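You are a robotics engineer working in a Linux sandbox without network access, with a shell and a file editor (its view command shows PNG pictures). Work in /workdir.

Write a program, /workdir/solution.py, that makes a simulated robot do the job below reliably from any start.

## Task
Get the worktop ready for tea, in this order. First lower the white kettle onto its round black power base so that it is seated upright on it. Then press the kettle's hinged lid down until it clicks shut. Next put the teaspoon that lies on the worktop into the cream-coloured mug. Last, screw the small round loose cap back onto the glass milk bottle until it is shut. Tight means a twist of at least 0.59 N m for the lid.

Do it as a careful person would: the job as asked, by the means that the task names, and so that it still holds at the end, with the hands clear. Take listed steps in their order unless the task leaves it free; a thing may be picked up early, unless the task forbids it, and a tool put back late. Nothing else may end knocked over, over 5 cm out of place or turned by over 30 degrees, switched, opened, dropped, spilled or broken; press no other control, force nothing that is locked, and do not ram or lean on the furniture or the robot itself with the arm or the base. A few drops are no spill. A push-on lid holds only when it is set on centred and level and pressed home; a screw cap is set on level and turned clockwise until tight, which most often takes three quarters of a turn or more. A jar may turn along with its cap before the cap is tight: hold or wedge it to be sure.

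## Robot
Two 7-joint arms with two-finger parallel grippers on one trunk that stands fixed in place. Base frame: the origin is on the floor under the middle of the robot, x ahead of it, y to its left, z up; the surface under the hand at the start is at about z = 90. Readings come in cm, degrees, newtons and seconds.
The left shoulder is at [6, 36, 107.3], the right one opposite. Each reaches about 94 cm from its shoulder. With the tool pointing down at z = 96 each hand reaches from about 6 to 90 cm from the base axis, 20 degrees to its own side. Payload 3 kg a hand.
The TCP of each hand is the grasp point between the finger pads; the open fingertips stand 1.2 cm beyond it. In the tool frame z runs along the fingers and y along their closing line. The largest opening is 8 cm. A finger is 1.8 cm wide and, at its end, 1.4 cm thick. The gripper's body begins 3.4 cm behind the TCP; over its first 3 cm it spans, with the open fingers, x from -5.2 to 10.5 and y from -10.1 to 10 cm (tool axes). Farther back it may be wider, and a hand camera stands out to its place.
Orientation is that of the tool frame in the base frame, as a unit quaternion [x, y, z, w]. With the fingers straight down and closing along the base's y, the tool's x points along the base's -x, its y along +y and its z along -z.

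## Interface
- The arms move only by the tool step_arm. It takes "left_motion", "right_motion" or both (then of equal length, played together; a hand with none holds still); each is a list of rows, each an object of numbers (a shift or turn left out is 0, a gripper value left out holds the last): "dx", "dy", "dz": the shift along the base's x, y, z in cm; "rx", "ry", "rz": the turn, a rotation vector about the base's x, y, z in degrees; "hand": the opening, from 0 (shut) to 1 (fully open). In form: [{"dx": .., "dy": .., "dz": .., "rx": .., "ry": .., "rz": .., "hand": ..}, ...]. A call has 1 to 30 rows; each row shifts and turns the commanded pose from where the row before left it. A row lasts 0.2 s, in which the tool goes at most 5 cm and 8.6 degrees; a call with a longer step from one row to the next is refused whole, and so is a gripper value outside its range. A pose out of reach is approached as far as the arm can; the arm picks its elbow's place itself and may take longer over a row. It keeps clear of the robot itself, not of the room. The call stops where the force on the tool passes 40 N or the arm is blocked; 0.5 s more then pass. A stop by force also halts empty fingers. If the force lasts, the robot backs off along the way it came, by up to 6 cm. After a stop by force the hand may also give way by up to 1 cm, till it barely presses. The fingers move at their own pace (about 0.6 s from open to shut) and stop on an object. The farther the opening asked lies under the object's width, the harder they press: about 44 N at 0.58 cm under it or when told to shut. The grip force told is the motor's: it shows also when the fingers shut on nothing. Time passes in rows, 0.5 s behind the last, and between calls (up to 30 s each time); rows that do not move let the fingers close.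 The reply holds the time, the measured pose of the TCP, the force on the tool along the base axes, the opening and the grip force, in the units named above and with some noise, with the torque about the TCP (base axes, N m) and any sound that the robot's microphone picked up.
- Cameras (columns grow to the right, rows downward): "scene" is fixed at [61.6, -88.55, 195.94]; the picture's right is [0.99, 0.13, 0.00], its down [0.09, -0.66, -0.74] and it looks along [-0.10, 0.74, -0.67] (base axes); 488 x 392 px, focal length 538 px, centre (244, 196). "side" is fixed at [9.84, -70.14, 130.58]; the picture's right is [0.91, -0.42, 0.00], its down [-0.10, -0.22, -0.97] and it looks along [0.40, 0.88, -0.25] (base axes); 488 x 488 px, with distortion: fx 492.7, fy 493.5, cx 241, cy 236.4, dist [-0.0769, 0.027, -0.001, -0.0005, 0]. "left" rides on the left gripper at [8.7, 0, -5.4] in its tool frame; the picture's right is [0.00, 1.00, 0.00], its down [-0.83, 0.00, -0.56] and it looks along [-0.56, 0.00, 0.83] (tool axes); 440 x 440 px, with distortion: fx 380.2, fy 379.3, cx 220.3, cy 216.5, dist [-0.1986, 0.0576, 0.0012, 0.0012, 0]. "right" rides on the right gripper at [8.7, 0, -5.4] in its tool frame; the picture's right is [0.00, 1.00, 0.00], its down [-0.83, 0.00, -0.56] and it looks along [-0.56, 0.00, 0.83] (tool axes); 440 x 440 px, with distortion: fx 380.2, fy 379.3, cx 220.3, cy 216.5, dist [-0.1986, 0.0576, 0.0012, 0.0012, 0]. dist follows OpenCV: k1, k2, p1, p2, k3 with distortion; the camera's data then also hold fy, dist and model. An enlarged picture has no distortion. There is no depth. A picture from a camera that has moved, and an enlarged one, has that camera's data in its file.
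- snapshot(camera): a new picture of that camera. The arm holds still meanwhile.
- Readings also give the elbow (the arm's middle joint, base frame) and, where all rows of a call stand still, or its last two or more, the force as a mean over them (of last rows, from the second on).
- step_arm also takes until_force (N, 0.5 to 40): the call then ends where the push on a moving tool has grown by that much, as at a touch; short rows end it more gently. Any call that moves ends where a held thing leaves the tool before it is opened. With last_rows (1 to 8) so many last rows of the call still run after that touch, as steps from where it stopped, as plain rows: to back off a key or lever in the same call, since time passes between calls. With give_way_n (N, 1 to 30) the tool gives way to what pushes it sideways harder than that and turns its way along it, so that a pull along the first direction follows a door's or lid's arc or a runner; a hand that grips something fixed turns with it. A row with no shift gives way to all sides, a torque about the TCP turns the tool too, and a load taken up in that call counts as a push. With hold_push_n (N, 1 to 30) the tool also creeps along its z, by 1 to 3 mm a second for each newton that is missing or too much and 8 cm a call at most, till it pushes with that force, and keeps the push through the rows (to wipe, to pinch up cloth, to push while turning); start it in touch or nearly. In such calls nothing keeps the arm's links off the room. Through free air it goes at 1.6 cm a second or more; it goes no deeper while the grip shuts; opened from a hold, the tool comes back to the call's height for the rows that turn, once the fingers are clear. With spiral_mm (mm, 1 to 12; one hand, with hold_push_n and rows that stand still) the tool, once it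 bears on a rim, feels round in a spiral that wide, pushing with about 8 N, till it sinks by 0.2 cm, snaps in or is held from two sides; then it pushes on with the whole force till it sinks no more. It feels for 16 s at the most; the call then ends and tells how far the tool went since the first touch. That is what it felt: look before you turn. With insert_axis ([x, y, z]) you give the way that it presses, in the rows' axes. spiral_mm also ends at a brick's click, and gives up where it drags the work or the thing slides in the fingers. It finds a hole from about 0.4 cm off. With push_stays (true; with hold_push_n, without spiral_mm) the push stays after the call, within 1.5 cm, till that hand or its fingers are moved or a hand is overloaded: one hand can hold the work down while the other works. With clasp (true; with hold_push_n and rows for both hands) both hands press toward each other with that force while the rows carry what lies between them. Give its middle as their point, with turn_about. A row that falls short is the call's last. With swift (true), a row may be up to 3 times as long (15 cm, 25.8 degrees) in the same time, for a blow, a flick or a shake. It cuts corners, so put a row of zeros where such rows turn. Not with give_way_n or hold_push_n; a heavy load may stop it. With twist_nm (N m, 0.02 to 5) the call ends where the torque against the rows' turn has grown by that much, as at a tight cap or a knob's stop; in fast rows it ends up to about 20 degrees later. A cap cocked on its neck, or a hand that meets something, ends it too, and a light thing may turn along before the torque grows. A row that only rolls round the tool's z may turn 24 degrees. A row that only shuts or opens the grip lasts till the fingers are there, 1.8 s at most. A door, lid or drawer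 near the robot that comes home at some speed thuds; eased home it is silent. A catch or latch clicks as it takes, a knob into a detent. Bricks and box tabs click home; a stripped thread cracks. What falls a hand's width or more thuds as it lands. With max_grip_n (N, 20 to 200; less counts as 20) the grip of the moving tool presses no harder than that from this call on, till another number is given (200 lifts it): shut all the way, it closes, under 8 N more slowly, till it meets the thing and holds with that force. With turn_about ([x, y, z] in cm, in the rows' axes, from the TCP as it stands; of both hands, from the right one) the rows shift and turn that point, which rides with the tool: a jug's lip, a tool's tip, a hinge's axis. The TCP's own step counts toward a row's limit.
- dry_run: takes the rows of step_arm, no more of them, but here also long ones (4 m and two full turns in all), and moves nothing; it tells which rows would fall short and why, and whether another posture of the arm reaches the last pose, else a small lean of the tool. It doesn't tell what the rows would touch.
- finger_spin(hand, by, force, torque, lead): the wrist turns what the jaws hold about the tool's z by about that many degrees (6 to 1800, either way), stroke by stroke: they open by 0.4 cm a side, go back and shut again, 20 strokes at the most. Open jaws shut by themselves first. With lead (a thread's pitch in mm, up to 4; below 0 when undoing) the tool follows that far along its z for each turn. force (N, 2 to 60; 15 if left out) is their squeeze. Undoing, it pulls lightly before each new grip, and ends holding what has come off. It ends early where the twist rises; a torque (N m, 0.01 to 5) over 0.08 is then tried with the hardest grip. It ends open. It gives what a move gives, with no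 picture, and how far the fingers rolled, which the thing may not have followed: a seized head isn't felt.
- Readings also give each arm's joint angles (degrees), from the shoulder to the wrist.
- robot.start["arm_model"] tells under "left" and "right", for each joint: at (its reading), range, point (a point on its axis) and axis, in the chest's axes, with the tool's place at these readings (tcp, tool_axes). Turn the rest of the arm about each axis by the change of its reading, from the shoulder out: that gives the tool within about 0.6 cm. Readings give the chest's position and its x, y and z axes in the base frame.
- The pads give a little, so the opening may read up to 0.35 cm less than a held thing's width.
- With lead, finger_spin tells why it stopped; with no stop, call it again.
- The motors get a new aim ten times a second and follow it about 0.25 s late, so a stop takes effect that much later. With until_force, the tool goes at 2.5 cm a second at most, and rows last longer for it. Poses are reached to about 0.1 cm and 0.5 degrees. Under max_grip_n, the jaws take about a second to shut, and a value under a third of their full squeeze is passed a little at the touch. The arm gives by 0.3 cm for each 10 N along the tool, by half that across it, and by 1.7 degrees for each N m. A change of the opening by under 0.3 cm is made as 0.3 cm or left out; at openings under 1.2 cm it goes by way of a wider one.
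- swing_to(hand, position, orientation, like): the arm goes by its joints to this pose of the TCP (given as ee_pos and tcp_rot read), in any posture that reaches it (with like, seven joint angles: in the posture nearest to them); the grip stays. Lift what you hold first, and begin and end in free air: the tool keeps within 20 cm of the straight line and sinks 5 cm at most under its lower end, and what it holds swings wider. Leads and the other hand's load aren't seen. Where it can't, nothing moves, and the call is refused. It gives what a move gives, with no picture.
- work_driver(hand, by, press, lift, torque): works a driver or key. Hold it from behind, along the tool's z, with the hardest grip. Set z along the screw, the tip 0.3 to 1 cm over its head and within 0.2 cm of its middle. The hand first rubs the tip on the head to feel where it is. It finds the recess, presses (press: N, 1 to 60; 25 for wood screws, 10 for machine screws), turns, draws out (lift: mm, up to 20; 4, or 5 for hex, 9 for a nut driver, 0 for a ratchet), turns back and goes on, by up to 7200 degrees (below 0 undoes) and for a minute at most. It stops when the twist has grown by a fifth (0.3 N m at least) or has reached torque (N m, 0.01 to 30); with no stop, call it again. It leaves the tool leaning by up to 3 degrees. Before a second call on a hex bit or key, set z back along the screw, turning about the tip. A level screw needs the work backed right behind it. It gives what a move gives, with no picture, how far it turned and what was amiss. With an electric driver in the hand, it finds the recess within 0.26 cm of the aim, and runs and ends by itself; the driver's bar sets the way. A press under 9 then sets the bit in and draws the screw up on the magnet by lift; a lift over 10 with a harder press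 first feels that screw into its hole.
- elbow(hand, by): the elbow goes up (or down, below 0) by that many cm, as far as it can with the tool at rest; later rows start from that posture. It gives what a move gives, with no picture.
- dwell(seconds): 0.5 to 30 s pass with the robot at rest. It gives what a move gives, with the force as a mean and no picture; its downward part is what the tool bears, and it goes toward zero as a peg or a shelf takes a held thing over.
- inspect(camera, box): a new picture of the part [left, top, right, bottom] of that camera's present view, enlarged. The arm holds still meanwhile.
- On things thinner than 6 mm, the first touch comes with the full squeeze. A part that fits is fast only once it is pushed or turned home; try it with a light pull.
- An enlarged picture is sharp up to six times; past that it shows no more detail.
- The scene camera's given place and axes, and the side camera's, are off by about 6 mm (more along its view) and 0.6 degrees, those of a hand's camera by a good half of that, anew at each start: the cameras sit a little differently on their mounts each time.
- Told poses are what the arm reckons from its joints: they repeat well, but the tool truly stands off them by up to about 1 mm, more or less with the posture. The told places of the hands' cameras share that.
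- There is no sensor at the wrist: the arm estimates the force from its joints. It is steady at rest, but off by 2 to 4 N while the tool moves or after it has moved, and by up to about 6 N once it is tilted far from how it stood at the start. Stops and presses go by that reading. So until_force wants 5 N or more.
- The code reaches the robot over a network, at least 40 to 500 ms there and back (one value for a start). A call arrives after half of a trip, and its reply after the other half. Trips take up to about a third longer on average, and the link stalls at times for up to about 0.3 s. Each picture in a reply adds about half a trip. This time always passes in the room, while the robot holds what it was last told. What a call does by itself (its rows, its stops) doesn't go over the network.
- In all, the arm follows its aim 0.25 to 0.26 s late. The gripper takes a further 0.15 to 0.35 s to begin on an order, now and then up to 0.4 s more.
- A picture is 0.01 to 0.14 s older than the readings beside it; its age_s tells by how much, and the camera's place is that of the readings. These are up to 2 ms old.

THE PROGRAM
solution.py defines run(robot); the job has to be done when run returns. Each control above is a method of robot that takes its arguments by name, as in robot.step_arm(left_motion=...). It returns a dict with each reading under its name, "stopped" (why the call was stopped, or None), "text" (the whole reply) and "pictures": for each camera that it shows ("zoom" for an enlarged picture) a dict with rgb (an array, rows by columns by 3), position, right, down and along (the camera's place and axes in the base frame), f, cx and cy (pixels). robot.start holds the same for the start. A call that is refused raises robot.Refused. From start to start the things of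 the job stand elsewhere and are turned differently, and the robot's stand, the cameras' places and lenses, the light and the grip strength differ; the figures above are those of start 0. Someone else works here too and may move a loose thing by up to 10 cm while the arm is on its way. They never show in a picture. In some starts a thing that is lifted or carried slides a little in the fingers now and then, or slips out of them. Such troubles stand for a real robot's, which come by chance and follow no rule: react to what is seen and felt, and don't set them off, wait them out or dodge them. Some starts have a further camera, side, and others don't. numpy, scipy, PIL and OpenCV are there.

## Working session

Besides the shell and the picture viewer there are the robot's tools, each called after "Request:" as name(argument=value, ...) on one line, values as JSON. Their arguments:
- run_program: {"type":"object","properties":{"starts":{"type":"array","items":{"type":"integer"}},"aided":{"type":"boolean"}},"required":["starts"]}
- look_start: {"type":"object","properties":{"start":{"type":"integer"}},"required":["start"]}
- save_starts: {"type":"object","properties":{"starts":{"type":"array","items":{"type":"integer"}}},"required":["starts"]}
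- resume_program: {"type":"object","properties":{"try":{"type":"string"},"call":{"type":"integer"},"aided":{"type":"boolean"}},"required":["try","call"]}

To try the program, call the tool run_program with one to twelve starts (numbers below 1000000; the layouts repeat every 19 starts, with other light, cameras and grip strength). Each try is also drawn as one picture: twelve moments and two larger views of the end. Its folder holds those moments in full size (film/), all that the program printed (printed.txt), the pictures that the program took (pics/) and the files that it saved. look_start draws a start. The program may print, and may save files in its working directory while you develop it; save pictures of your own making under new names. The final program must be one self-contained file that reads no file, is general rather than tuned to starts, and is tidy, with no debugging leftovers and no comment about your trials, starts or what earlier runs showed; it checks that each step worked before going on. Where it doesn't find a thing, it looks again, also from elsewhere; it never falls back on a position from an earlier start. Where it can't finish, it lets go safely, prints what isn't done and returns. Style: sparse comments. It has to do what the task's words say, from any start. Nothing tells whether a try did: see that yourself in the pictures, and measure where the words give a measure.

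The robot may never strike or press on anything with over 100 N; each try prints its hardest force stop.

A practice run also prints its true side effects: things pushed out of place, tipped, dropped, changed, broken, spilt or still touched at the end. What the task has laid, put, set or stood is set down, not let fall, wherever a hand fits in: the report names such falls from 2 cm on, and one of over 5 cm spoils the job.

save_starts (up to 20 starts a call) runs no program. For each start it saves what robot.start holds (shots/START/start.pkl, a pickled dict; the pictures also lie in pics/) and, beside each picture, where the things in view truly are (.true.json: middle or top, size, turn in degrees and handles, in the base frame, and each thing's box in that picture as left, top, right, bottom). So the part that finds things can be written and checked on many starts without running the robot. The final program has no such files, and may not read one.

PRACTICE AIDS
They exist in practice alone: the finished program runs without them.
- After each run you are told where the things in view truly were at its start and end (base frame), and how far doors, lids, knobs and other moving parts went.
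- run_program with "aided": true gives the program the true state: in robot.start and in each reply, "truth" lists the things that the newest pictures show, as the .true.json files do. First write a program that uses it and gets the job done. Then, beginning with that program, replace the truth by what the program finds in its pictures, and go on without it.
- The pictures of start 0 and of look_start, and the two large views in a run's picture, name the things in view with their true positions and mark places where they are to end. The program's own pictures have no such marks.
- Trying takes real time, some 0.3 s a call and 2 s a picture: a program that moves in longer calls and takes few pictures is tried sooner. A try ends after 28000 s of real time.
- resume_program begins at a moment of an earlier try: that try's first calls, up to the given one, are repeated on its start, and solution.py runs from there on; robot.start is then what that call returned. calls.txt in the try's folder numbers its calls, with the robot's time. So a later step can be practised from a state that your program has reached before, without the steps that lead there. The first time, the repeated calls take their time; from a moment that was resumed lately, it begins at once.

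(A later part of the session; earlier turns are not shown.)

```bash
cd /workdir && cat src/a_head.py src/b_arm.py src/c_rig.py
```

```text
"""Tea things: seat the kettle, shut its lid, put the teaspoon in the mug, cap the milk bottle.

Lengths are in cm, angles in degrees, forces in N. Poses are 4 x 4 matrices in the robot's base
frame, and most helpers take whole batches of them.
"""
import itertools
from collections import namedtuple
from contextlib import contextmanager, suppress

import cv2
import numpy as np
from numpy.linalg import inv
from scipy import ndimage
from scipy.spatial import KDTree
from scipy.spatial.transform import Rotation

TOP = 90.0
AHEAD, LEFT, UP = np.eye(3)
HANDS = ("left", "right")
RNG = np.random.default_rng(1)


class Trouble(Exception):
    """A step did not go as planned."""


# ---------------------------------------------------------------- geometry

def norm(v):
    return np.sqrt(np.einsum("...i,...i", v, v))


def unit(v):
    v = np.asarray(v, float)
    return v / np.maximum(norm(v), 1e-9)[..., None]


def xyz(x, y, z):
    return np.stack(np.broadcast_arrays(x, y, z), -1).astype(float)


def heading(angle):
    return xyz(np.cos(np.radians(angle)), np.sin(np.radians(angle)), 0)


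def bearing(v):
    return np.degrees(np.arctan2(v[..., 1], v[..., 0]))


def wrap(angle):
    return (angle + 180.0) % 360.0 - 180.0


def level(v, z=0.0):
    return xyz(v[..., 0], v[..., 1], z)


def spin(vector):
    """Rotation matrix of a rotation vector."""
    angle = np.radians(norm(vector))[..., None, None]
    cross = np.cross(np.eye(3), unit(vector)[..., None, :])
    return np.eye(3) + np.sin(angle) * cross + (1 - np.cos(angle)) * (cross @ cross)


def turn(axis, angle):
    return spin(np.asarray(angle, float)[..., None] * axis)


def turn_between(a, b):
    """Rotation vector that takes the orientation of pose a to that of pose b."""
    m = b[..., :3, :3] @ np.swapaxes(a[..., :3, :3], -1, -2)
    sine = xyz(m[..., 2, 1] - m[..., 1, 2], m[..., 0, 2] - m[..., 2, 0], m[..., 1, 0] - m[..., 0, 1])
    return unit(sine) * np.degrees(np.arctan2(norm(sine), np.einsum("...ii", m) - 1))[..., None]


def frame(position=(0, 0, 0), axes=np.eye(3)):
    T = np.zeros(np.broadcast_shapes(np.shape(position)[:-1], axes.shape[:-2]) + (4, 4))
    T[..., :3, :3], T[..., :3, 3], T[..., 3, 3] = axes, position, 1
    return T


def upright(position, yaw=0.0):
    return frame(position, turn(UP, yaw))


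def place(T):
    return T[..., :3, 3]


def yaw_of(T):
    return bearing(T[..., :3, 0])


def apply(T, points):
    """Points (..., n, 3) or one point, taken out of the frames T."""
    points = np.asarray(points, float)
    moved = points @ np.swapaxes(T[..., :3, :3], -1, -2)
    return moved + (place(T) if points.ndim == 1 else place(T)[..., None, :])


def shifted(T, by):
    return frame(place(T) + by, T[..., :3, :3])


def lifted(T, height):
    return shifted(T, xyz(0, 0, height))


def backed(T, distance):
    return shifted(T, -np.asarray(distance)[..., None] * T[..., :3, 2])


def tool_pose(position, azimuth, lean=0.0, roll=0.0):
    """Fingers lean from straight down toward the azimuth; at roll 0 the camera is on the underside."""
    return frame(position, turn(UP, azimuth) @ turn(LEFT, 180 - np.asarray(lean)) @ turn(UP, roll))


def blend(a, b, count):
    """Poses (..., count, 4, 4) on the straight way from a, which is left out, to b."""
    part = np.arange(1, count + 1)[:, None] / count
    return frame(place(a)[..., None, :] + part * (place(b) - place(a))[..., None, :],
                 spin(part * turn_between(a, b)[..., None, :]) @ a[..., None, :3, :3])


def chain(first, *legs):
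    """A path from the first pose through legs (pose, count of steps)."""
    parts = [first[..., None, :, :]]
    for goal, count in legs:
        parts.append(blend(parts[-1][..., -1, :, :], goal, count))
    batch = np.broadcast_shapes(*(part.shape[:-3] for part in parts))
    return np.concatenate([np.broadcast_to(part, batch + part.shape[-3:]) for part in parts], -3)


def resample(path, step, angle, ease=0):
    """Poses along a path, at most step and angle apart, with some slower ones at either end."""
    shifts, turns = np.diff(place(path), axis=0), turn_between(path[:-1], path[1:])
    marks = np.r_[0, np.cumsum(np.maximum(norm(shifts) / step, norm(turns) / angle) + 1e-6)]
    rows = np.arange(int(np.ceil(marks[-1])) + ease)
    speed = np.minimum(np.minimum(rows + 1, len(rows) - rows), ease + 1)
    at = np.interp(np.cumsum(speed) / speed.sum() * marks[-1], marks, np.arange(len(marks)))
    leg = np.minimum(at.astype(int), len(shifts) - 1)
    part = (at - leg)[:, None]
    return frame(place(path)[leg] + part * shifts[leg], spin(part * turns[leg]) @ path[leg, :3, :3])


def spacing(a, b):
    """Distances between all points of a and all points of b."""
    square = (a * a).sum(-1)[..., None] + (b * b).sum(-1)[..., None, :] - 2 * a @ np.swapaxes(b, -1, -2)
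    return np.sqrt(np.maximum(square, 0))


def polyline(corners, step):
    """Evenly spread points along a line through the corners; further columns are interpolated too."""
    corners = np.array(corners, float)
    marks = np.r_[0, np.cumsum(norm(np.diff(corners[:, :3], axis=0)))]
    at = np.linspace(0, marks[-1], int(marks[-1] / step) + 2)
    return np.stack([np.interp(at, marks, column) for column in corners.T], -1)


def draw(low, high, count):
    return RNG.uniform(low, high, count)


# ---------------------------------------------------------------- the arms

# Balls (joint, x, y, z, radius) that cover the right arm at zero readings, from its shoulder.
LINK_BALLS = np.array([
    (1, 0, -7.5, 0, 6.0), (1, 0, -2, -6, 6.5), (1, 0, 0, -14, 6.5), (1, 0, 0, -24, 8.0),
    (2, 0, 7.5, 0, 6.0), (2, 0, 3, 6, 6.5), (2, 0, 0, 13, 6.2), (2, 0, 0, 19, 6.2),
    (3, 1, 1, 25, 6.2), (3, 5, 3.5, 29, 6.0), (3, 8.2, 6, 31.6, 5.8),
    (4, 8.2, -6, 31.6, 5.8), (4, 8.2, 0, 31.6, 5.8), (4, 4, -3.5, 35, 6.0), (4, 0.3, -0.5, 40, 6.2),
    (5, 0, 0.5, 47, 6.2), (5, 0, 5, 52, 4.8), (5, 0, 7.7, 57, 3.8), (5, 0, 8.7, 62.5, 4.0),
    (5, 0, 8.2, 70, 5.2), (5, 0, 3, 70, 5.5),
    (6, 0, -1, 70, 5.2), (6, -8.8, 0, 66, 5.0), (6, -7.5, 0, 71, 5.4), (7, -8.8, 0, 77, 4.8)], float)
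# Balls (x, y, z, radius) in the tool frame: hand body, wrist buttons, camera and its mount.
HAND_BALLS = np.array(
    [(0, y, -5.6, 2.2) for y in np.linspace(-8.2, 8.2, 7)]
    + [(0, y, -8.0, 3.0) for y in np.linspace(-7.6, 7.6, 5)]
    + [(0, 6.2, -12.2, 3.0), (0, -6.2, -12.2, 3.0), (9.0, 0, -5.8, 2.0), (6.0, 0, -7.8, 1.4)]
    + [(-4.0, y, z, 1.5) for y in (-1.0, 1.0) for z in (-5.6, -7.6)], float)
LINKS, BODY = len(LINK_BALLS), len(LINK_BALLS) + len(HAND_BALLS)
REST = np.array([0.0, -32.0, 0.0, 105.0, 0.0, 100.0, 0.0])


def finger_balls(opening):
    return np.array([(0, s * (opening / 2 + y), z, r) for s in (-1, 1)
                     for y, z, r in ((0.7, 0.3, 1.0), (1.2, -2.0, 1.4))], float)


class Arm:
    """Kinematics of one arm, for many postures at once."""

    def __init__(self, model, chest, mirrored):
        self.low, self.high = np.array(model["range"], float).T
        self.axes = unit(model["axis"])
        self.points = np.array(model["point"], float) + chest
        self.shoulder = self.points[0].copy()
        tcp = frame(np.array(model["tcp"]) + chest, Rotation.from_matrix(np.array(model["tool_axes"]).T).as_matrix())
        links = self.links(-np.array(model["at"], float)[None])[0]
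        self.axes = np.einsum("jab,jb->ja", links[:, :3, :3], self.axes)
        self.points = np.array([apply(T, p) for T, p in zip(links, self.points)])
        self.tcp = links[6] @ tcp
        self.ball_link = LINK_BALLS[:, 0].astype(int) - 1
        self.ball_place = LINK_BALLS[:, 1:4] * [1, -1 if mirrored else 1, 1] + self.shoulder
        stock = RNG.uniform(np.maximum(self.low + 8, -150), np.minimum(self.high - 8, 195), (100000, 7))
        poses = np.concatenate([self.pose(part) for part in np.split(stock, 20)])
        useful = (np.abs(place(poses)[:, 2] - TOP - 25) < 35) & (place(poses)[:, 0] > -10) & (poses[:, 2, 2] < 0.4)
        self.stock, self.index = stock[useful], KDTree(np.c_[place(poses), 20 * poses[:, :3, 2]][useful])

    def links(self, q):
        K = np.cross(np.eye(3), self.axes[:, None, :])
        twist = frame(-(K @ self.points[..., None])[..., 0], K)
        twist[:, 3, 3] = 0
        a = np.radians(q)[..., None, None]
        T = np.eye(4) + np.sin(a) * twist + (1 - np.cos(a)) * (twist @ twist)
        for j in range(1, 7):
            T[:, j] = T[:, j - 1] @ T[:, j]
        return T

    def pose(self, q):
        return self.links(np.reshape(q, (-1, 7)))[:, 6].reshape(np.shape(q)[:-1] + (4, 4)) @ self.tcp

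    def solve(self, goals, q, rounds=30, damping=0.05):
        """Damped least squares from the postures q; gives the postures and which of them arrived."""
        q, busy = np.array(q, float), np.arange(len(q))
        for _ in range(rounds):
            links = self.links(q[busy])
            tool = links[:, 6] @ self.tcp
            miss = np.c_[(place(goals[busy]) - place(tool)) / 30, np.radians(turn_between(tool, goals[busy]))]
            far = norm(miss) > 1.5e-3
            busy, links, tool, miss = busy[far], links[far], tool[far], miss[far]
            if not len(busy):
                break
            axes = (links[..., :3, :3] @ self.axes[..., None])[..., 0]
            points = (links[..., :3, :3] @ self.points[..., None])[..., 0] + place(links)
            Jt = np.concatenate([np.cross(axes, place(tool)[:, None] - points) / 30, axes], -1)
            miss *= np.minimum(1, 0.6 / norm(miss))[:, None]
            step = Jt @ np.linalg.solve(Jt.transpose(0, 2, 1) @ Jt + damping ** 2 * np.eye(6), miss[..., None])
            q[busy] = np.clip(q[busy] + np.degrees(step[..., 0]), self.low, self.high)
        return q, ~np.isin(np.arange(len(q)), busy)

    def seeds(self, goals):
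        """For each goal, one of the stored postures that bring the tool near it."""
        near = self.index.query(np.c_[place(goals), 20 * goals[:, :3, 2]], 12)[1]
        q = self.stock[near[np.arange(len(goals)), RNG.integers(0, 12, len(goals))]]
        poses, middle = self.pose(q), (self.low[6] + self.high[6]) / 2
        roll = bearing((inv(poses) @ goals)[:, :3, 0]) * np.sign(self.axes[6] @ self.tcp[:3, 2])
        q[:, 6] = np.clip(middle + wrap(q[:, 6] + roll - middle), self.low[6], self.high[6])
        return q

    def slack(self, q):
        return np.minimum(q - self.low, self.high - q).min(-1)

    def balls(self, q, riding):
        """Centres (posture, ball, xyz) and radii of the links' balls, then of those riding on the tool."""
        links = self.links(q)
        own = links[:, self.ball_link]
        centres = (own[..., :3, :3] @ self.ball_place[..., None])[..., 0] + place(own)
        return (np.concatenate([centres, apply(links[:, 6] @ self.tcp, riding[:, :3])], 1),
                np.r_[LINK_BALLS[:, 4], riding[:, 3]])


# ---------------------------------------------------------------- obstacles and path planning

class Solid:
    """Boxes (three ranges), upright cylinders (x, y, radius, low, high) and balls (x, y, z, radius)."""

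    def __init__(self, boxes=(), cylinders=(), balls=()):
        self.boxes = np.array(boxes, float).reshape(-1, 3, 2)
        self.cylinders = np.array(cylinders, float).reshape(-1, 5)
        self.balls = np.array(balls, float).reshape(-1, 4)
        hoops = [np.c_[[x, y, z] + (r - 1) * heading(np.arange(0, 360, 25)), np.ones(15)]
                 for x, y, r, low, high in self.cylinders for z in np.arange(low + 1, high, 3.0)]
        self.shell = np.vstack(hoops + [self.balls])
        corners = np.vstack([self.boxes[..., 0], self.boxes[..., 1], self.shell[:, :3] - self.shell[:, 3:] - 3,
                             self.shell[:, :3] + self.shell[:, 3:] + 3])
        self.bounds = corners.min(0) - 12, corners.max(0) + 12

    def distance(self, points):
        """Distance of points from the surface, negative inside; only near ones are told exactly."""
        result = np.full(points.shape[:-1], 20.0)
        near = ((points > self.bounds[0]) & (points < self.bounds[1])).all(-1)
        points, best = points[near], result[near]
        for box in self.boxes:
            out = np.abs(points - box.mean(1)) - (box[:, 1] - box[:, 0]) / 2
            best = np.minimum(best, norm(np.maximum(out, 0)) + np.minimum(out.max(-1, initial=-99), 0))
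        for x, y, radius, low, high in self.cylinders:
            side = np.hypot(points[:, 0] - x, points[:, 1] - y) - radius
            end = np.abs(points[:, 2] - (low + high) / 2) - (high - low) / 2
            best = np.minimum(best, np.hypot(side.clip(0), end.clip(0)) + np.minimum(np.maximum(side, end), 0))
        if len(self.balls):
            best = np.minimum(best, (spacing(points, self.balls[:, :3]) - self.balls[:, 3]).min(-1))
        result[near] = best
        return result


def distance_to(placed, points):
    """Distance of points from the nearest of some solids, each given as (pose, solid)."""
    return np.min([solid.distance(apply(inv(pose), points)) for pose, solid in placed], 0)


Plan = namedtuple("Plan", "index posture score")
Task = namedtuple("Task", "solid poses")


class Space:
    """The room that one arm and its hand have among the obstacles and over the worktop."""

    def __init__(self, arm, posture, obstacles, worktop, opening):
        self.arm, self.posture, self.obstacles, self.worktop = arm, posture, obstacles, worktop
        self.riding, self.pits = np.vstack([HAND_BALLS, finger_balls(opening)]), []

    def laden(self, balls, pits):
        """Adds a small load, which is not to be taken into the pits."""
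        self.riding, self.pits = np.vstack([self.riding, balls]), pits
        return self

    def gaps(self, centres, radii, body, task):
        """Least gap of balls; at a task only the first so many keep off the worktop and its thing.

        Gaps to these two count for more, as their places are known best."""
        least = (distance_to(self.obstacles, centres) - radii).min(-1)
        if task is not None:
            centres, radii = centres[..., :body, :], radii[:body]
            least = np.minimum(least, 2.5 * (task.solid.distance(apply(inv(task.poses), centres)) - radii).min(-1) + 0.5)
        return np.minimum(least, 1.5 * (distance_to([self.worktop], centres) - radii).min(-1))

    def clearance(self, q, task=None):
        """Least gap for each posture; the arm's links count with an extra margin."""
        centres, radii = self.arm.balls(q.reshape(-1, 7), self.riding)
        padded = radii + (np.arange(len(radii)) < LINKS)
        least = self.gaps(centres[:, 4:].reshape(q.shape[:-1] + (-1, 3)), padded[4:], BODY - 4, task)
        for near, far, margin in ((slice(0, 8), slice(19, None), 1.5), (slice(8, 19), slice(LINKS, None), -1.0)):
            own = spacing(centres[:, near], centres[:, far]) - radii[near, None] - radii[far]
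            least = np.minimum(least, own.min((1, 2)).reshape(least.shape) - margin)
        if self.pits:
            least = np.minimum(least, distance_to(self.pits, centres[:, -1]).reshape(least.shape))
        return least

    def passable(self, paths, task, need=0.4):
        """The numbers of the paths along which the hand alone has room."""
        index = np.flatnonzero(norm(place(paths) - self.arm.shoulder).max(1) < 100)
        for step in RNG.permutation(paths.shape[1]):
            here = task and Task(task.solid, np.broadcast_to(task.poses, paths.shape)[index, step])
            centres = apply(paths[index, step], self.riding[:, :3])
            index = index[self.gaps(centres, self.riding[:, 3], len(HAND_BALLS), here) > need]
        return index

    def sift(self, paths, task=None, merit=0.0, tries=600, need=0.4, thrift=0.004):
        """Ranks the tool paths (path, step) that the arm can follow, each with a posture to start in.

        A task gives the solid that is handled and its pose at every step. Thrift favours postures near the present one."""
        index = self.passable(paths, task, need)
        if not len(index):
            return []
        index = np.resize(RNG.permutation(index), tries)
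        q = self.arm.seeds(paths[index, 0])
        q[::4] = self.posture + RNG.normal(0, 12, q[::4].shape)
        q, fine = self.arm.solve(paths[index, 0], q)
        index, track, stride = index[fine], q[fine, None], np.zeros(fine.sum())
        for step in range(1, paths.shape[1]):
            q, fine = self.arm.solve(paths[index, step], track[:, -1], rounds=7, damping=0.02)
            stride = np.maximum(stride, np.abs(q - track[:, -1]).max(1, initial=0))
            fine &= stride < 28
            index, track, stride = index[fine], np.concatenate([track, q[:, None]], 1)[fine], stride[fine]
        if not len(index):
            return []
        gap = self.clearance(track, task and Task(task.solid, np.broadcast_to(task.poses, paths.shape)[index]))
        slack = self.arm.slack(track).min(1)
        score = (np.minimum(gap.min(1), 3) + 0.3 * np.minimum(gap, 4).mean(1) + 0.12 * np.minimum(slack, 18)
                 - 0.05 * stride + np.broadcast_to(merit, len(paths))[index]
                 - thrift * norm(track[:, 0] - self.posture) - 0.003 * norm(track[:, 0, :5] - REST[:5]))
        return [Plan(index[i], track[i, 0], score[i]) for i in np.argsort(-score) if gap[i].min() > need and slack[i] > 4]

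    def route(self, goal, margin=2.5, rounds=700):
        """Postures that lead to the goal by straight joint moves (bidirectional RRT), or None."""
        start = self.posture
        ends = self.clearance(np.array([start, goal])) - 0.15

        def free(a, b):
            q = np.linspace(a, b, int(np.abs(b - a).max() / 2.0) + 2)
            need = np.minimum(ends[0] + 0.08 * norm(q - start), ends[1] + 0.08 * norm(q - goal))
            return (self.clearance(q) >= np.minimum(need, margin)).all()

        def grow(tree, target):
            nodes, parents = tree
            i = int(np.argmin(norm(np.array(nodes) - target)))
            way = target - nodes[i]
            new = nodes[i] + way * min(1.0, RNG.uniform(15, 70) / max(norm(way), 1e-6))
            if not free(nodes[i], new):
                return None
            nodes.append(new)
            parents.append(i)
            return new

        def branch(tree):
            i, out = len(tree[0]) - 1, []
            while i >= 0:
                out.append(tree[0][i])
                i = tree[1][i]
            return out

        if free(start, goal):
            return [start, goal]
        trees = [([start], [-1]), ([goal], [-1])]
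        for k in range(rounds):
            target = start + RNG.uniform() * (goal - start) + RNG.normal(0, 30 + 0.1 * k, 7)
            reached = new = grow(trees[k % 2], np.clip(target, self.arm.low + 4, self.arm.high - 4))
            while reached is not None:
                reached = grow(trees[1 - k % 2], new)
                if reached is not None and norm(reached - new) < 1e-6:
                    return self.shorten(branch(trees[0])[::-1] + branch(trees[1])[1:], free)
        return None

    @staticmethod
    def shorten(path, free):
        for _ in range(30):
            if len(path) < 3:
                break
            i, j = np.sort(RNG.choice(len(path) - 1, 2, replace=False))
            a, b = (path[k] + RNG.uniform() * (path[k + 1] - path[k]) for k in (i, j))
            if free(a, b):
                path = path[:i + 1] + [a, b] + path[j + 1:]
        out, i = [path[0]], 0
        while i < len(path) - 1:
            i = next(j for j in range(len(path) - 1, i, -1) if j == i + 1 or free(path[i], path[j]))
            out.append(path[i])
        return out


# ---------------------------------------------------------------- the robot

def partner(hand):
    return HANDS[1 - HANDS.index(hand)]


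class Rig:
    """The robot's controls, in poses and postures."""
    clicks = 0

    def __init__(self, robot):
        self.robot, self.read, self.arms, self.mounts = robot, dict(robot.start), {}, {}
        for hand in HANDS:
            data = self.read["pictures"][hand]
            self.arms[hand] = Arm(self.read["arm_model"][hand], np.array(self.read["chest position"]), hand == "left")
            self.mounts[hand] = true_mount(data, inv(self.pose(hand)) @ camera_pose(data), self.opening(hand))

    def call(self, name, **arguments):
        try:
            reply = getattr(self.robot, name)(**arguments)
        except self.robot.Refused as refusal:
            raise Trouble(f"{name} was refused: {refusal}") from refusal
        self.read.update(reply)
        self.clicks += "click" in str(reply.get("heard"))
        return reply

    def pose(self, hand):
        return frame(self.read[hand + "_ee_pos"], Rotation.from_quat(self.read[hand + "_tcp_rot"]).as_matrix())

    def joints(self, hand):
        return np.array(self.read[hand + "_joint angles"], float)

    def opening(self, hand):
        return self.read[hand + "_gripper_width"]

    def twist(self, hand):
        return self.read[hand + "_wrist_torque"][2]

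    def snapshot(self, hand):
        self.call("dwell", seconds=0.5)
        tool = self.pose(hand)
        picture = Picture(self.call("snapshot", camera=hand)["pictures"][hand], tool @ self.mounts[hand])
        for side in (-1, 1):
            picture.blank(apply(tool, (FINGER_HULL + [0, self.opening(hand) / 2, 0]) * [1, side, 1]))
        return picture

    def rows(self, hand, rows, **options):
        return self.call("step_arm", **{hand + "_motion": rows}, **options)

    def grip(self, hand, opening):
        self.rows(hand, [{"hand": opening / 8}, {}, {}], max_grip_n=200)

    def glide(self, hand, path, step=3.0, angle=7.0, ease=0, **options):
        """Takes the tool along a path of poses; tells why it was stopped, if it was."""
        def rows_for(poses, slow):
            return np.concatenate([poses[:1], resample(poses, step, angle, slow)])

        path = rows_for(np.concatenate([self.pose(hand)[None], path.reshape(-1, 4, 4)]), 0)
        marks = np.linspace(0, len(path) - 1, -(-len(path) // (28 - ease)) + 1).astype(int)
        for a, b in itertools.pairwise(marks):
            poses = rows_for(path[a:b + 1], ease)
            changes = np.c_[np.diff(place(poses), axis=0), turn_between(poses[:-1], poses[1:])].round(4)
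            rows = [dict(zip(("dx", "dy", "dz", "rx", "ry", "rz"), row)) for row in changes.tolist()]
            stopped = self.rows(hand, rows, **options)["stopped"]
            if stopped:
                return stopped
        return None

    def move(self, hand, path, *pace, **options):
        stopped = self.glide(hand, path, *pace, **options)
        if stopped or norm(place(self.pose(hand)) - place(path.reshape(-1, 4, 4)[-1])) > 1.5:
            raise Trouble(f"the {hand} hand did not get where it should: {stopped}")

    def roll(self, hand, angle, pace, **options):
        """Turns the tool about the upright through its TCP, and gives way a little to a push from the side."""
        tool, push = self.pose(hand), level(np.array(self.read[hand + "_force"]))
        axes = turn(UP, np.linspace(0, angle, 9)[1:]) @ tool[:3, :3]
        self.move(hand, frame(place(tool) + 0.008 * push, axes), 1.0, pace, **options)

    def travel(self, hand, route):
        """Follows a route of postures in swings that each keep near their straight line."""
        arm = self.arms[hand]

        def straight(tips):
            return (norm(tips - np.linspace(tips[0], tips[-1], len(tips))).max() < 9
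                    and tips[:, 2].min() > tips[[0, -1], 2].min() - 3)

        for a, b in itertools.pairwise(route):
            for count in itertools.count(int(np.abs(b - a).max() // 100) + 1):
                q = np.linspace(a, b, 8 * count + 1)
                if all(straight(place(arm.pose(q[8 * k:8 * k + 9]))) for k in range(count)):
                    break
            for stop, goal in zip(q[8::8], arm.pose(q[8::8])):
                reply = self.call("swing_to", hand=hand, position=place(goal).tolist(), like=stop.tolist(),
                                  orientation=Rotation.from_matrix(goal[:3, :3]).as_quat().tolist())
                meant, reached = arm.balls(np.array([stop, self.joints(hand)]), HAND_BALLS)[0]
                if reply["stopped"] or norm(reached - meant).max() > 6:
                    raise Trouble(f"the {hand} arm left its way: {reply['stopped']}")
```

```bash
cd /workdir && cat src/d_picture.py src/e_things.py
```

```text
# ---------------------------------------------------------------- pictures

# Edges of a finger pad, as pairs of ends in the tool frame, with y counted from the pad's face.
PAD_EDGES = np.array([
    ((0.90, -0.045, 1.00), (0.90, 0.945, 1.02)), ((0.89, 1.003, 0.90), (0.89, 1.007, -0.51)),
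    ((0.82, 0.909, -0.51), (-0.85, 0.901, -0.51)), ((-0.86, 0.888, -0.52), (-0.85, 0.092, -0.50)),
    ((-0.87, 0.060, -0.50), (-0.87, 0.048, 0.12)), ((-0.49, -0.111, 0.48), (0.01, -0.293, 0.54))])
FINGER_HULL = np.array([(x, y, z) for x in (-1.1, 1.1)
                        for y, z in ((-0.4, 1.2), (1.7, 1.2), (-0.4, -0.6), (1.3, -3), (3.2, -3))])


def sample(image, pixels):
    """Bilinear values of an image at pixels (..., 2)."""
    flat = pixels.reshape(-1, 2).astype(np.float32)
    padded = np.resize(flat, (len(flat) // 512 + 1, 512, 2))
    values = cv2.remap(image, padded, None, cv2.INTER_LINEAR, borderMode=cv2.BORDER_REPLICATE)
    return values.reshape((-1,) + image.shape[2:])[:len(flat)].reshape(pixels.shape[:-1] + image.shape[2:])


def blur(image, sigma):
    return cv2.GaussianBlur(image, (0, 0), sigma)


def tensor(tones, sigma):
    """Squared gradients (xx, xy, yy) of an image without its soft shading, summed over the colours."""
    smooth = blur(tones[..., :3], sigma) - blur(tones[..., :3], 3 * sigma)
    gx, gy = (cv2.Scharr(smooth, cv2.CV_32F, *order, scale=sigma / 32) for order in ((1, 0), (0, 1)))
    return np.stack([(gx * gx).sum(-1), (gx * gy).sum(-1), (gy * gy).sum(-1)], -1)


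def lattice(*steps, count=2):
    """Offsets on a regular grid; a step of zero leaves that axis out."""
    return np.array(list(itertools.product(*(np.arange(-count, count + 1) * s if s else [0.0] for s in steps))))


class Picture:
    """A picture with its camera's pose; its tones are log brightness, redness, blueness and roughness."""

    def __init__(self, data, pose):
        self.pose, self.eye = pose, place(pose)
        self.focal = np.array([data["f"], data.get("fy", data["f"])])
        self.centre = np.array([data["cx"], data["cy"]])
        self.lens = data.get("dist", [0.0] * 5)
        red, green, blue = np.log(np.moveaxis(data["rgb"], -1, 0).astype(np.float32) + 12)
        tones = np.stack([(red + 2 * green + blue) / 4, red - green, blue - (red + green) / 2], -1)
        energy = tensor(tones, 1.0)[..., ::2].sum(-1)
        self.tones = np.dstack([tones, blur(energy / (energy + 0.016 ** 2), 1.0)])
        self.usable = np.pad(np.ones(np.array(red.shape) - 6, np.float32), 3)
        self.tensors = {}

    def pixels(self, points):
        local = (points - self.eye) @ self.pose[:3, :3]
        depth = np.maximum(local[..., 2], 0.01)
        x, y = local[..., 0] / depth, local[..., 1] / depth
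        k1, k2, p1, p2, k3 = self.lens
        r2 = np.minimum(x * x + y * y, 1.5)
        gain = 1 + r2 * (k1 + r2 * (k2 + r2 * k3))
        bent = np.stack([x * gain + 2 * p1 * x * y + p2 * (r2 + 2 * x * x),
                         y * gain + 2 * p2 * x * y + p1 * (r2 + 2 * y * y)], -1)
        return np.clip(bent * self.focal + self.centre, -999, 1999)

    def scale(self, point):
        """Pixels to a centimetre at a point."""
        return self.focal[0] / norm(point - self.eye)

    def blank(self, corners):
        cv2.fillConvexPoly(self.usable, cv2.convexHull(self.pixels(corners).astype(np.int32)), 0)

    def colours(self, points):
        """Tones at points, and which of the points are in view."""
        pixels = self.pixels(points)
        return sample(self.tones, pixels), sample(self.usable, pixels)

    def edges(self, points, tangents, width):
        """Squared gradient across and along curves at their points, and which points are in view."""
        sigma = min((0.9, 1.4, 2.2, 3.5, 5.5), key=lambda s: abs(s - width))
        if sigma not in self.tensors:
            self.tensors[sigma] = tensor(self.tones, sigma)
        pixels = self.pixels(points)
        u, v = np.moveaxis(unit(self.pixels(points + 0.05 * tangents) - pixels), -1, 0)
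        xx, xy, yy = np.moveaxis(sample(self.tensors[sigma], pixels), -1, 0)
        along = np.maximum(xx * u * u + 2 * xy * u * v + yy * v * v, 0)
        return np.maximum(xx + yy - along, 0), along, sample(self.usable, pixels)

    def strength(self, poses, points, tangents, width):
        """How strong the edges are under curves set at each of the poses; made to be climbed."""
        across, _, seen = self.edges(apply(poses, points), tangents @ np.swapaxes(poses[..., :3, :3], -1, -2), width)
        return (np.log1p(across / 0.012 ** 2) * seen).sum(-1), seen.sum(-1)


def camera_pose(data):
    axes = np.array([data["right"], data["down"], data["along"]]).T
    return frame(data["position"], Rotation.from_matrix(axes).as_matrix())


def true_mount(data, mount, opening):
    """Where a hand's camera really sits on the tool, from the finger pads in its picture."""
    ends = PAD_EDGES + [0, opening / 2, 0]
    ends = np.concatenate([ends, ends * [1, -1, 1]])
    lines = [polyline(pair, 0.12)[1:-1] for pair in ends]
    points = np.vstack(lines)
    tangents = np.vstack([np.tile(unit(b - a), (len(line), 1)) for (a, b), line in zip(ends, lines)])
    for step, count in ((0.13, 6), (0.06, 2), (0.03, 2), (0.012, 2)):
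        offsets = lattice(step, step, 1.7 * step, 5 * step * (count == 2), count=count)
        trials = mount @ upright(offsets[:, :3], offsets[:, 3])
        total, seen = Picture(data, mount).strength(mount @ inv(trials), points, tangents, 25 * step + 0.6)
        mount = trials[np.argmax(total / (seen + 10))]
    return mount


class Chart:
    """Level sections through the room as the pictures show them, on a grid around a pose."""

    def __init__(self, pictures, pose, extents, density):
        self.pictures, self.pose, self.density = pictures, pose, density
        self.x, self.y = np.meshgrid(*(np.arange(-extent, extent, 1 / density) for extent in extents))
        self.sections = {}

    def section(self, height):
        """Edge directions (cosine and sine of twice the normal's angle) summed over the pictures, and their count."""
        if height not in self.sections:
            points, total = apply(self.pose, xyz(self.x, self.y, height)), 0
            for picture in self.pictures:
                tones, seen = picture.colours(points)
                xx, xy, yy = np.moveaxis(tensor(tones, 1.0), -1, 0)
                energy = xx + yy + 0.015 ** 2
                total = total + np.array([xx - yy, 2 * xy, energy]) / energy * cv2.erode(seen, np.ones((5, 5)))
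            self.sections[height] = total
        return self.sections[height]


# ---------------------------------------------------------------- what the things look like

ALL, NEAR, FAR = (0, 1), (1, 0), (-1, 0)


def arc(radius, z, facing=ALL, start=0, stop=360):
    """Rows (point, tangent, normal) of a level ring; it shows where the normal faces the eye."""
    radial = heading(np.arange(start, stop, np.clip(25 / radius, 5, 10)))
    return np.c_[radius * radial + z * UP, np.cross(UP, radial), facing[0] * radial + facing[1] * UP]


def stroke(corners, step=0.5):
    points = polyline(corners, step)
    return np.c_[points, unit(np.gradient(points, axis=0)), np.zeros_like(points)]


def disc(radius, z, centre=(0, 0)):
    return np.vstack([[*centre, z] + r * radius * heading(np.arange(0, 360, step)) for r, step in ((0.5, 60), (1, 30))])


class Outline:
    """Fixed curves, and the contours of round walls (radius, z) and of tubes (x, y, z, radius)."""

    def __init__(self, curves, walls=(), tubes=()):
        self.curves = np.vstack(curves)
        self.walls = [stroke([(r, 0, z) for r, z in wall], 0.6) for wall in walls]
        self.tubes = [polyline(tube, 0.6) for tube in tubes]

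    def trace(self, eye):
        """Points and tangents of the edges that an eye at this place sees."""
        points, tangents, normals = np.split(self.curves, 3, 1)
        shown = ((eye - points) * normals).sum(-1) >= 0
        parts = [(points[shown], tangents[shown])]
        for wall, side in itertools.product(self.walls, (-1, 1)):
            radius, z, slope = wall[:, 0], wall[:, 2], wall[:, 3] / wall[:, 5]
            cosine = (radius + slope * (eye[2] - z)) / norm(eye[:2])
            radial = heading(bearing(eye) + side * np.degrees(np.arccos(cosine.clip(-1, 1))))
            shown = np.abs(cosine) < 0.95
            parts.append((level(radius[:, None] * radial, z)[shown], unit(slope[:, None] * radial + UP)[shown]))
        for tube, side in itertools.product(self.tubes, (-1, 1)):
            along, sight = unit(np.gradient(tube[:, :3], axis=0)), unit(tube[:, :3] - eye)
            across = np.cross(along, sight)
            shown = norm(across) > 0.45
            parts.append(((tube[:, :3] + side * tube[:, 3:] * unit(across))[shown], along[shown]))
        return [np.vstack(column) for column in zip(*parts)]


# A mark says how the tones at some points differ from the worktop's: their weighted sum should lie
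# nearer to the second of its levels than to the first.
Mark = namedtuple("Mark", "points weights levels")
DARK, BLUE, RED, YELLOW, ROUGH = (-1, 0, 0, 0), (0, -0.5, 1, 0), (0, 1, 0, 0), (0, -1.2, -1.5, 0), (0, 0, 0, 1)
BUSY, PLAIN = (ROUGH, (0.1, 0.5)), (ROUGH, (0.6, 0.2))

# A kind of thing, in a frame at the middle of its foot. Its keys are level curves to search for.
Kind = namedtuple("Kind", "solid outline keys marks turns")


def lid_frame(angle):
    """The kettle lid's frame, at the middle of its underside, when it stands open by the angle."""
    return frame(HINGE, turn(LEFT, angle)) @ frame(-level(HINGE))


def kettle_kind(lid_angle):
    handle = [(7.0, 17.85), (9.5, 18.1), (11.55, 17.3), (12.35, 15.7), (12.55, 7.6), (11.2, 4.8), (8.4, 3.9)]
    handle = [(x, 0, z, 1.15) for x, z in handle]
    lid, is_open = lid_frame(lid_angle), lid_angle > 45
    plate = apply(lid, np.vstack([disc(5.0, 0.3), disc(2.0, 0.5), [KNOB - 0.8 * UP]]))
    switch = [(*(r * heading(-60))[:2], 2.3, 1.5) for r in (9.3, 11.3)]
    solid = Solid(cylinders=[(0, 0, 7.9, 0, 6), (0, 0, 7.4, 6, 12), (0, 0, 6.8, 12, 19.7)],
                  balls=[*polyline(handle, 1.6), *np.c_[plate, np.full(len(plate), 1.3)], *switch, (-6.8, 0, 18.6, 1.3)])
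    brim = arc(5.85, 0.1, (0, 0), 20, 340)
    curves = [np.c_[apply(lid, brim[:, :3]), brim[:, 3:6] @ lid[:3, :3].T, brim[:, 6:]],
              arc(7.87, 1.9, (1, 0.09)), arc(6.0, 19.17, NEAR)]
    curves += [arc(5.85, 19.5, ALL, 25, 140), arc(5.85, 19.5, ALL, 220, 335)] * is_open
    marks = [Mark(points, DARK, (0.25, 0.8)) for points in (polyline(handle, 1.0)[1:-1, :3], apply(lid, disc(4.5, 0.3)))]
    outline = Outline(curves, [[(7.75, 2), (7.15, 8), (6.05, 18.5)]], [handle])
    return Kind(solid, outline, [arc(5.85, 19.5 if is_open else 20.0)], marks, True)


def mug_kind(with_spoon):
    handle = [(x, 0, z, 0.65) for x, z in ((4.3, 7.8), (5.7, 7.9), (6.8, 6.9), (7.0, 4.6), (4.3, 2.1))]
    spoon_room = [(*point, 0.45) for r, z in ((4.5, 11), (5.2, 13.5)) for point in arc(r, z)[::4, :3]]
    solid = Solid(cylinders=[(0, 0, 4.0, 0, 9.6)],
                  balls=[*polyline(handle, 1.2) + [0, 0, 0, 0.3], *spoon_room * with_spoon])
    outline = Outline([arc(3.9, 9.4), arc(3.55, 9.4), arc(3.8, 0.2, NEAR)], [[(3.9, 0.8), (3.9, 9)]], [handle])
    marks = [Mark(disc(3.0, 8.5), YELLOW, (0.04, 0.12)), Mark(polyline(handle, 0.5)[2:-3, :3], YELLOW, (0, 0.06))]
    return Kind(solid, outline, [arc(3.7, 9.5)], marks, True)


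def bottle_kind(capped):
    solid = Solid(cylinders=[(0, 0, 3.6, 0, 10), (0, 0, 3.0, 10, 14), (0, 0, 2.3, 14, 19.2)])
    top = [arc(2.1, 19.15), arc(1.6, 19.05), arc(2.15, 18.0, NEAR)] if capped else [arc(1.8, 18.7), arc(1.9, 17.25)]
    wall = [(3.6, 0.8), (3.62, 8.3), (3.25, 10.5), (2.62, 13), (1.9, 16.5)]
    marks = [Mark(disc(1.8, 11), (0.2, -0.5, 1, 0), (-0.02, 0.04)), Mark(arc(1.9, 18.3)[:, :3], *BUSY)]
    return Kind(solid, Outline([*top, arc(2.6, 13), arc(3.5, 0.15, NEAR)], [wall]), [arc(1.9, 18.2)], marks, False)


def cap_kind():
    marks = [Mark(disc(1.9, 1.1), BLUE, (0, 0.08)), Mark(disc(1.9, 1.1), *BUSY), Mark(arc(3.8, 0)[:, :3], *PLAIN)]
    outline = Outline([arc(2.1, 1.1), arc(1.6, 1.05), arc(2.17, 0.02, NEAR)])
    return Kind(Solid(cylinders=[(0, 0, 2.2, 0, 1.2)]), outline, [arc(2.15, 0.8)], marks, False)


def spoon_kind():
    half = np.array([(-6.95, 0.15, 0.15), (-6.3, 0.42, 0.25), (-3, 0.3, 0.65), (0, 0.2, 1.05), (1.9, 0.15, 1.2)])
    handle = np.vstack([stroke(half * [1, side, 1], 0.45) for side in (-1, 1)])
    normals, radii = heading(np.arange(5, 360, 10)), np.array([2.15, 1.45, 0])
    bowl = np.c_[[4.8, 0, 0.9] + radii * unit(radii * normals), np.cross(UP, normals), 0 * normals]
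    solid = Solid(balls=[(x, 0, 0.7, 0.7) for x in range(-6, 3)] + [(4.5, 0, 0.7, 1.5), (6, 0, 0.7, 1.1)])
    flanks = [[(-8.5, 0, 0), (-7, 1.8 * s, 0), (1, 1.8 * s, 0), (4.5, 3 * s, 0), (8.5, 0, 0)] for s in (-1, 1)]
    marks = [Mark(disc(1.1, 0.7, (4.8, 0)), *BUSY), Mark(handle[:, :3] * [1, 0, 1], *BUSY),
             Mark(np.vstack([polyline(flank, 1.0) for flank in flanks]), *PLAIN)]
    return Kind(solid, Outline([handle, bowl]), [handle, bowl], marks, True)


def slab_kind(x, y, radius, height, blueness):
    """A thing with a rounded oblong top, whose corners have their centres at x and y."""
    corners = np.array([(x, y, height), (-x, y, height), (-x, -y, height), (x, -y, height)])
    rim = np.vstack([corner + radius * heading(np.linspace(0, 90, 6) + 90 * k) for k, corner in enumerate(corners)])
    rim = stroke(np.vstack([rim, rim[:1]]), 1.0)
    solid = Solid([[(-x - a, x + a), (-y - b, y + b), (0, height + 0.3)] for a, b in ((radius, 0), (0, radius))],
                  [(*corner[:2], radius, 0, height + 0.3) for corner in corners])
    return Kind(solid, Outline([rim]), [rim], [Mark(rim[::3, :3] * [0.92, 0.92, 1], BLUE, blueness)], False)


HINGE, KNOB = np.array([6.2, 0, 19.9]), np.array([-1.3, 0, 2.7])
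SPOON_GRIP, SPOON_TIP = np.array([-3.6, 0, 0.58]), np.array([7.0, 0, 1.0])
SPOON_BOWL = np.vstack([stroke([(x, side * y, z) for x, y, z in (
    (1.6, 0.17, 1.2), (2.3, 0.3, 1.12), (2.75, 0.62, 1.0), (3.4, 1.15, 0.9), (4.4, 1.45, 0.85), (5.5, 1.35, 0.9),
    (6.5, 0.85, 1.0), (6.95, 0.15, 1.0))], 0.15) for side in (-1, 1)])
SPOON_KEEL = stroke([(x, 0, z) for x, z in (
    (1.6, 1.12), (2.1, 1.0), (2.45, 0.65), (2.9, 0.33), (3.6, 0.08), (4.6, 0), (5.7, 0.15), (6.95, 0.95))], 0.06)
KINDS = {
    "basin": slab_kind(8.5, 10.2, 8.0, 14.2, (0.25, 0.75)),
    "scale": slab_kind(8.9, 6.3, 2.2, 1.7, (0.03, 0.09)),
    "timer": Kind(Solid(cylinders=[(0, 0, 3.3, 0, 6.2)]), Outline([arc(3.1, 5.3)]), [arc(3.1, 5.3)],
                  [Mark(disc(2.2, 5.9), RED, (0.25, 0.75))], False),
    "kettle": kettle_kind(82),
    "base": Kind(Solid(cylinders=[(0, 0, 9.1, 0, 2.4)]), Outline([arc(8.95, 2.25), arc(7.9, 1.65), arc(9.0, 0.1, NEAR)]),
                 [arc(9.0, 1.8)], [Mark(disc(7.0, 1.7), DARK, (0.3, 0.9))], False),
    "mug": mug_kind(False),
    "bottle": bottle_kind(False),
    "cap": cap_kind(),
    "spoon": spoon_kind(),
}

# The room's frame lies on the worktop in the corner, with x toward the back wall and y toward the left one.
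DEPTH, PLUG = 72.6, np.array([-2, -36.5, 16])
FURNITURE = Solid([
    [(0, 50), (-300, 50), (-90, 200)], [(-300, 50), (0, 50), (-90, 200)],           # walls
    [(-33, 0), (-170, -55), (52, 200)], [(-29, 0), (-170, -55), (50, 200)],         # cupboard and its light
    [(-38, 0), (-170, -86), (56, 200)], [(-21, 0), (-62, 0), (58, 200)],            # its handles, shelf
    [(-10, 0), (-62, 0), (41, 200)], [(-3.5, 0), (-38.5, -34.5), (12, 21)],         # brackets, plug
    [(-22, 0), (-80, -46), (0, 17)], [(-52, 0), (-170, -110), (0, 16)]])            # crockery, draining rack
WORKTOP = Solid([[(-DEPTH - 1, 0), (-300, 0), (-90, 0.5)], [(-300, 0), (-300, 0), (-90, -8)]])
BRINK = Solid([[(-300, -DEPTH), (-300, 0), (-90, 200)]])
OVER_BASIN = Solid([[(-16, 16), (-18, 18), (0, 200)]])
ROOM_EDGES = Outline([stroke(ends, 2.0) for ends in (
    [(-DEPTH, -105, 0), (-DEPTH, 0, 0), (-1, 0, 0)], [(-0.5, -50, 0), (-0.5, 0, 0)], [(0, -50, 0.9), (0, 0, 0.9)],
    [(0, 0, 1), (0, 0, 35)])])
```

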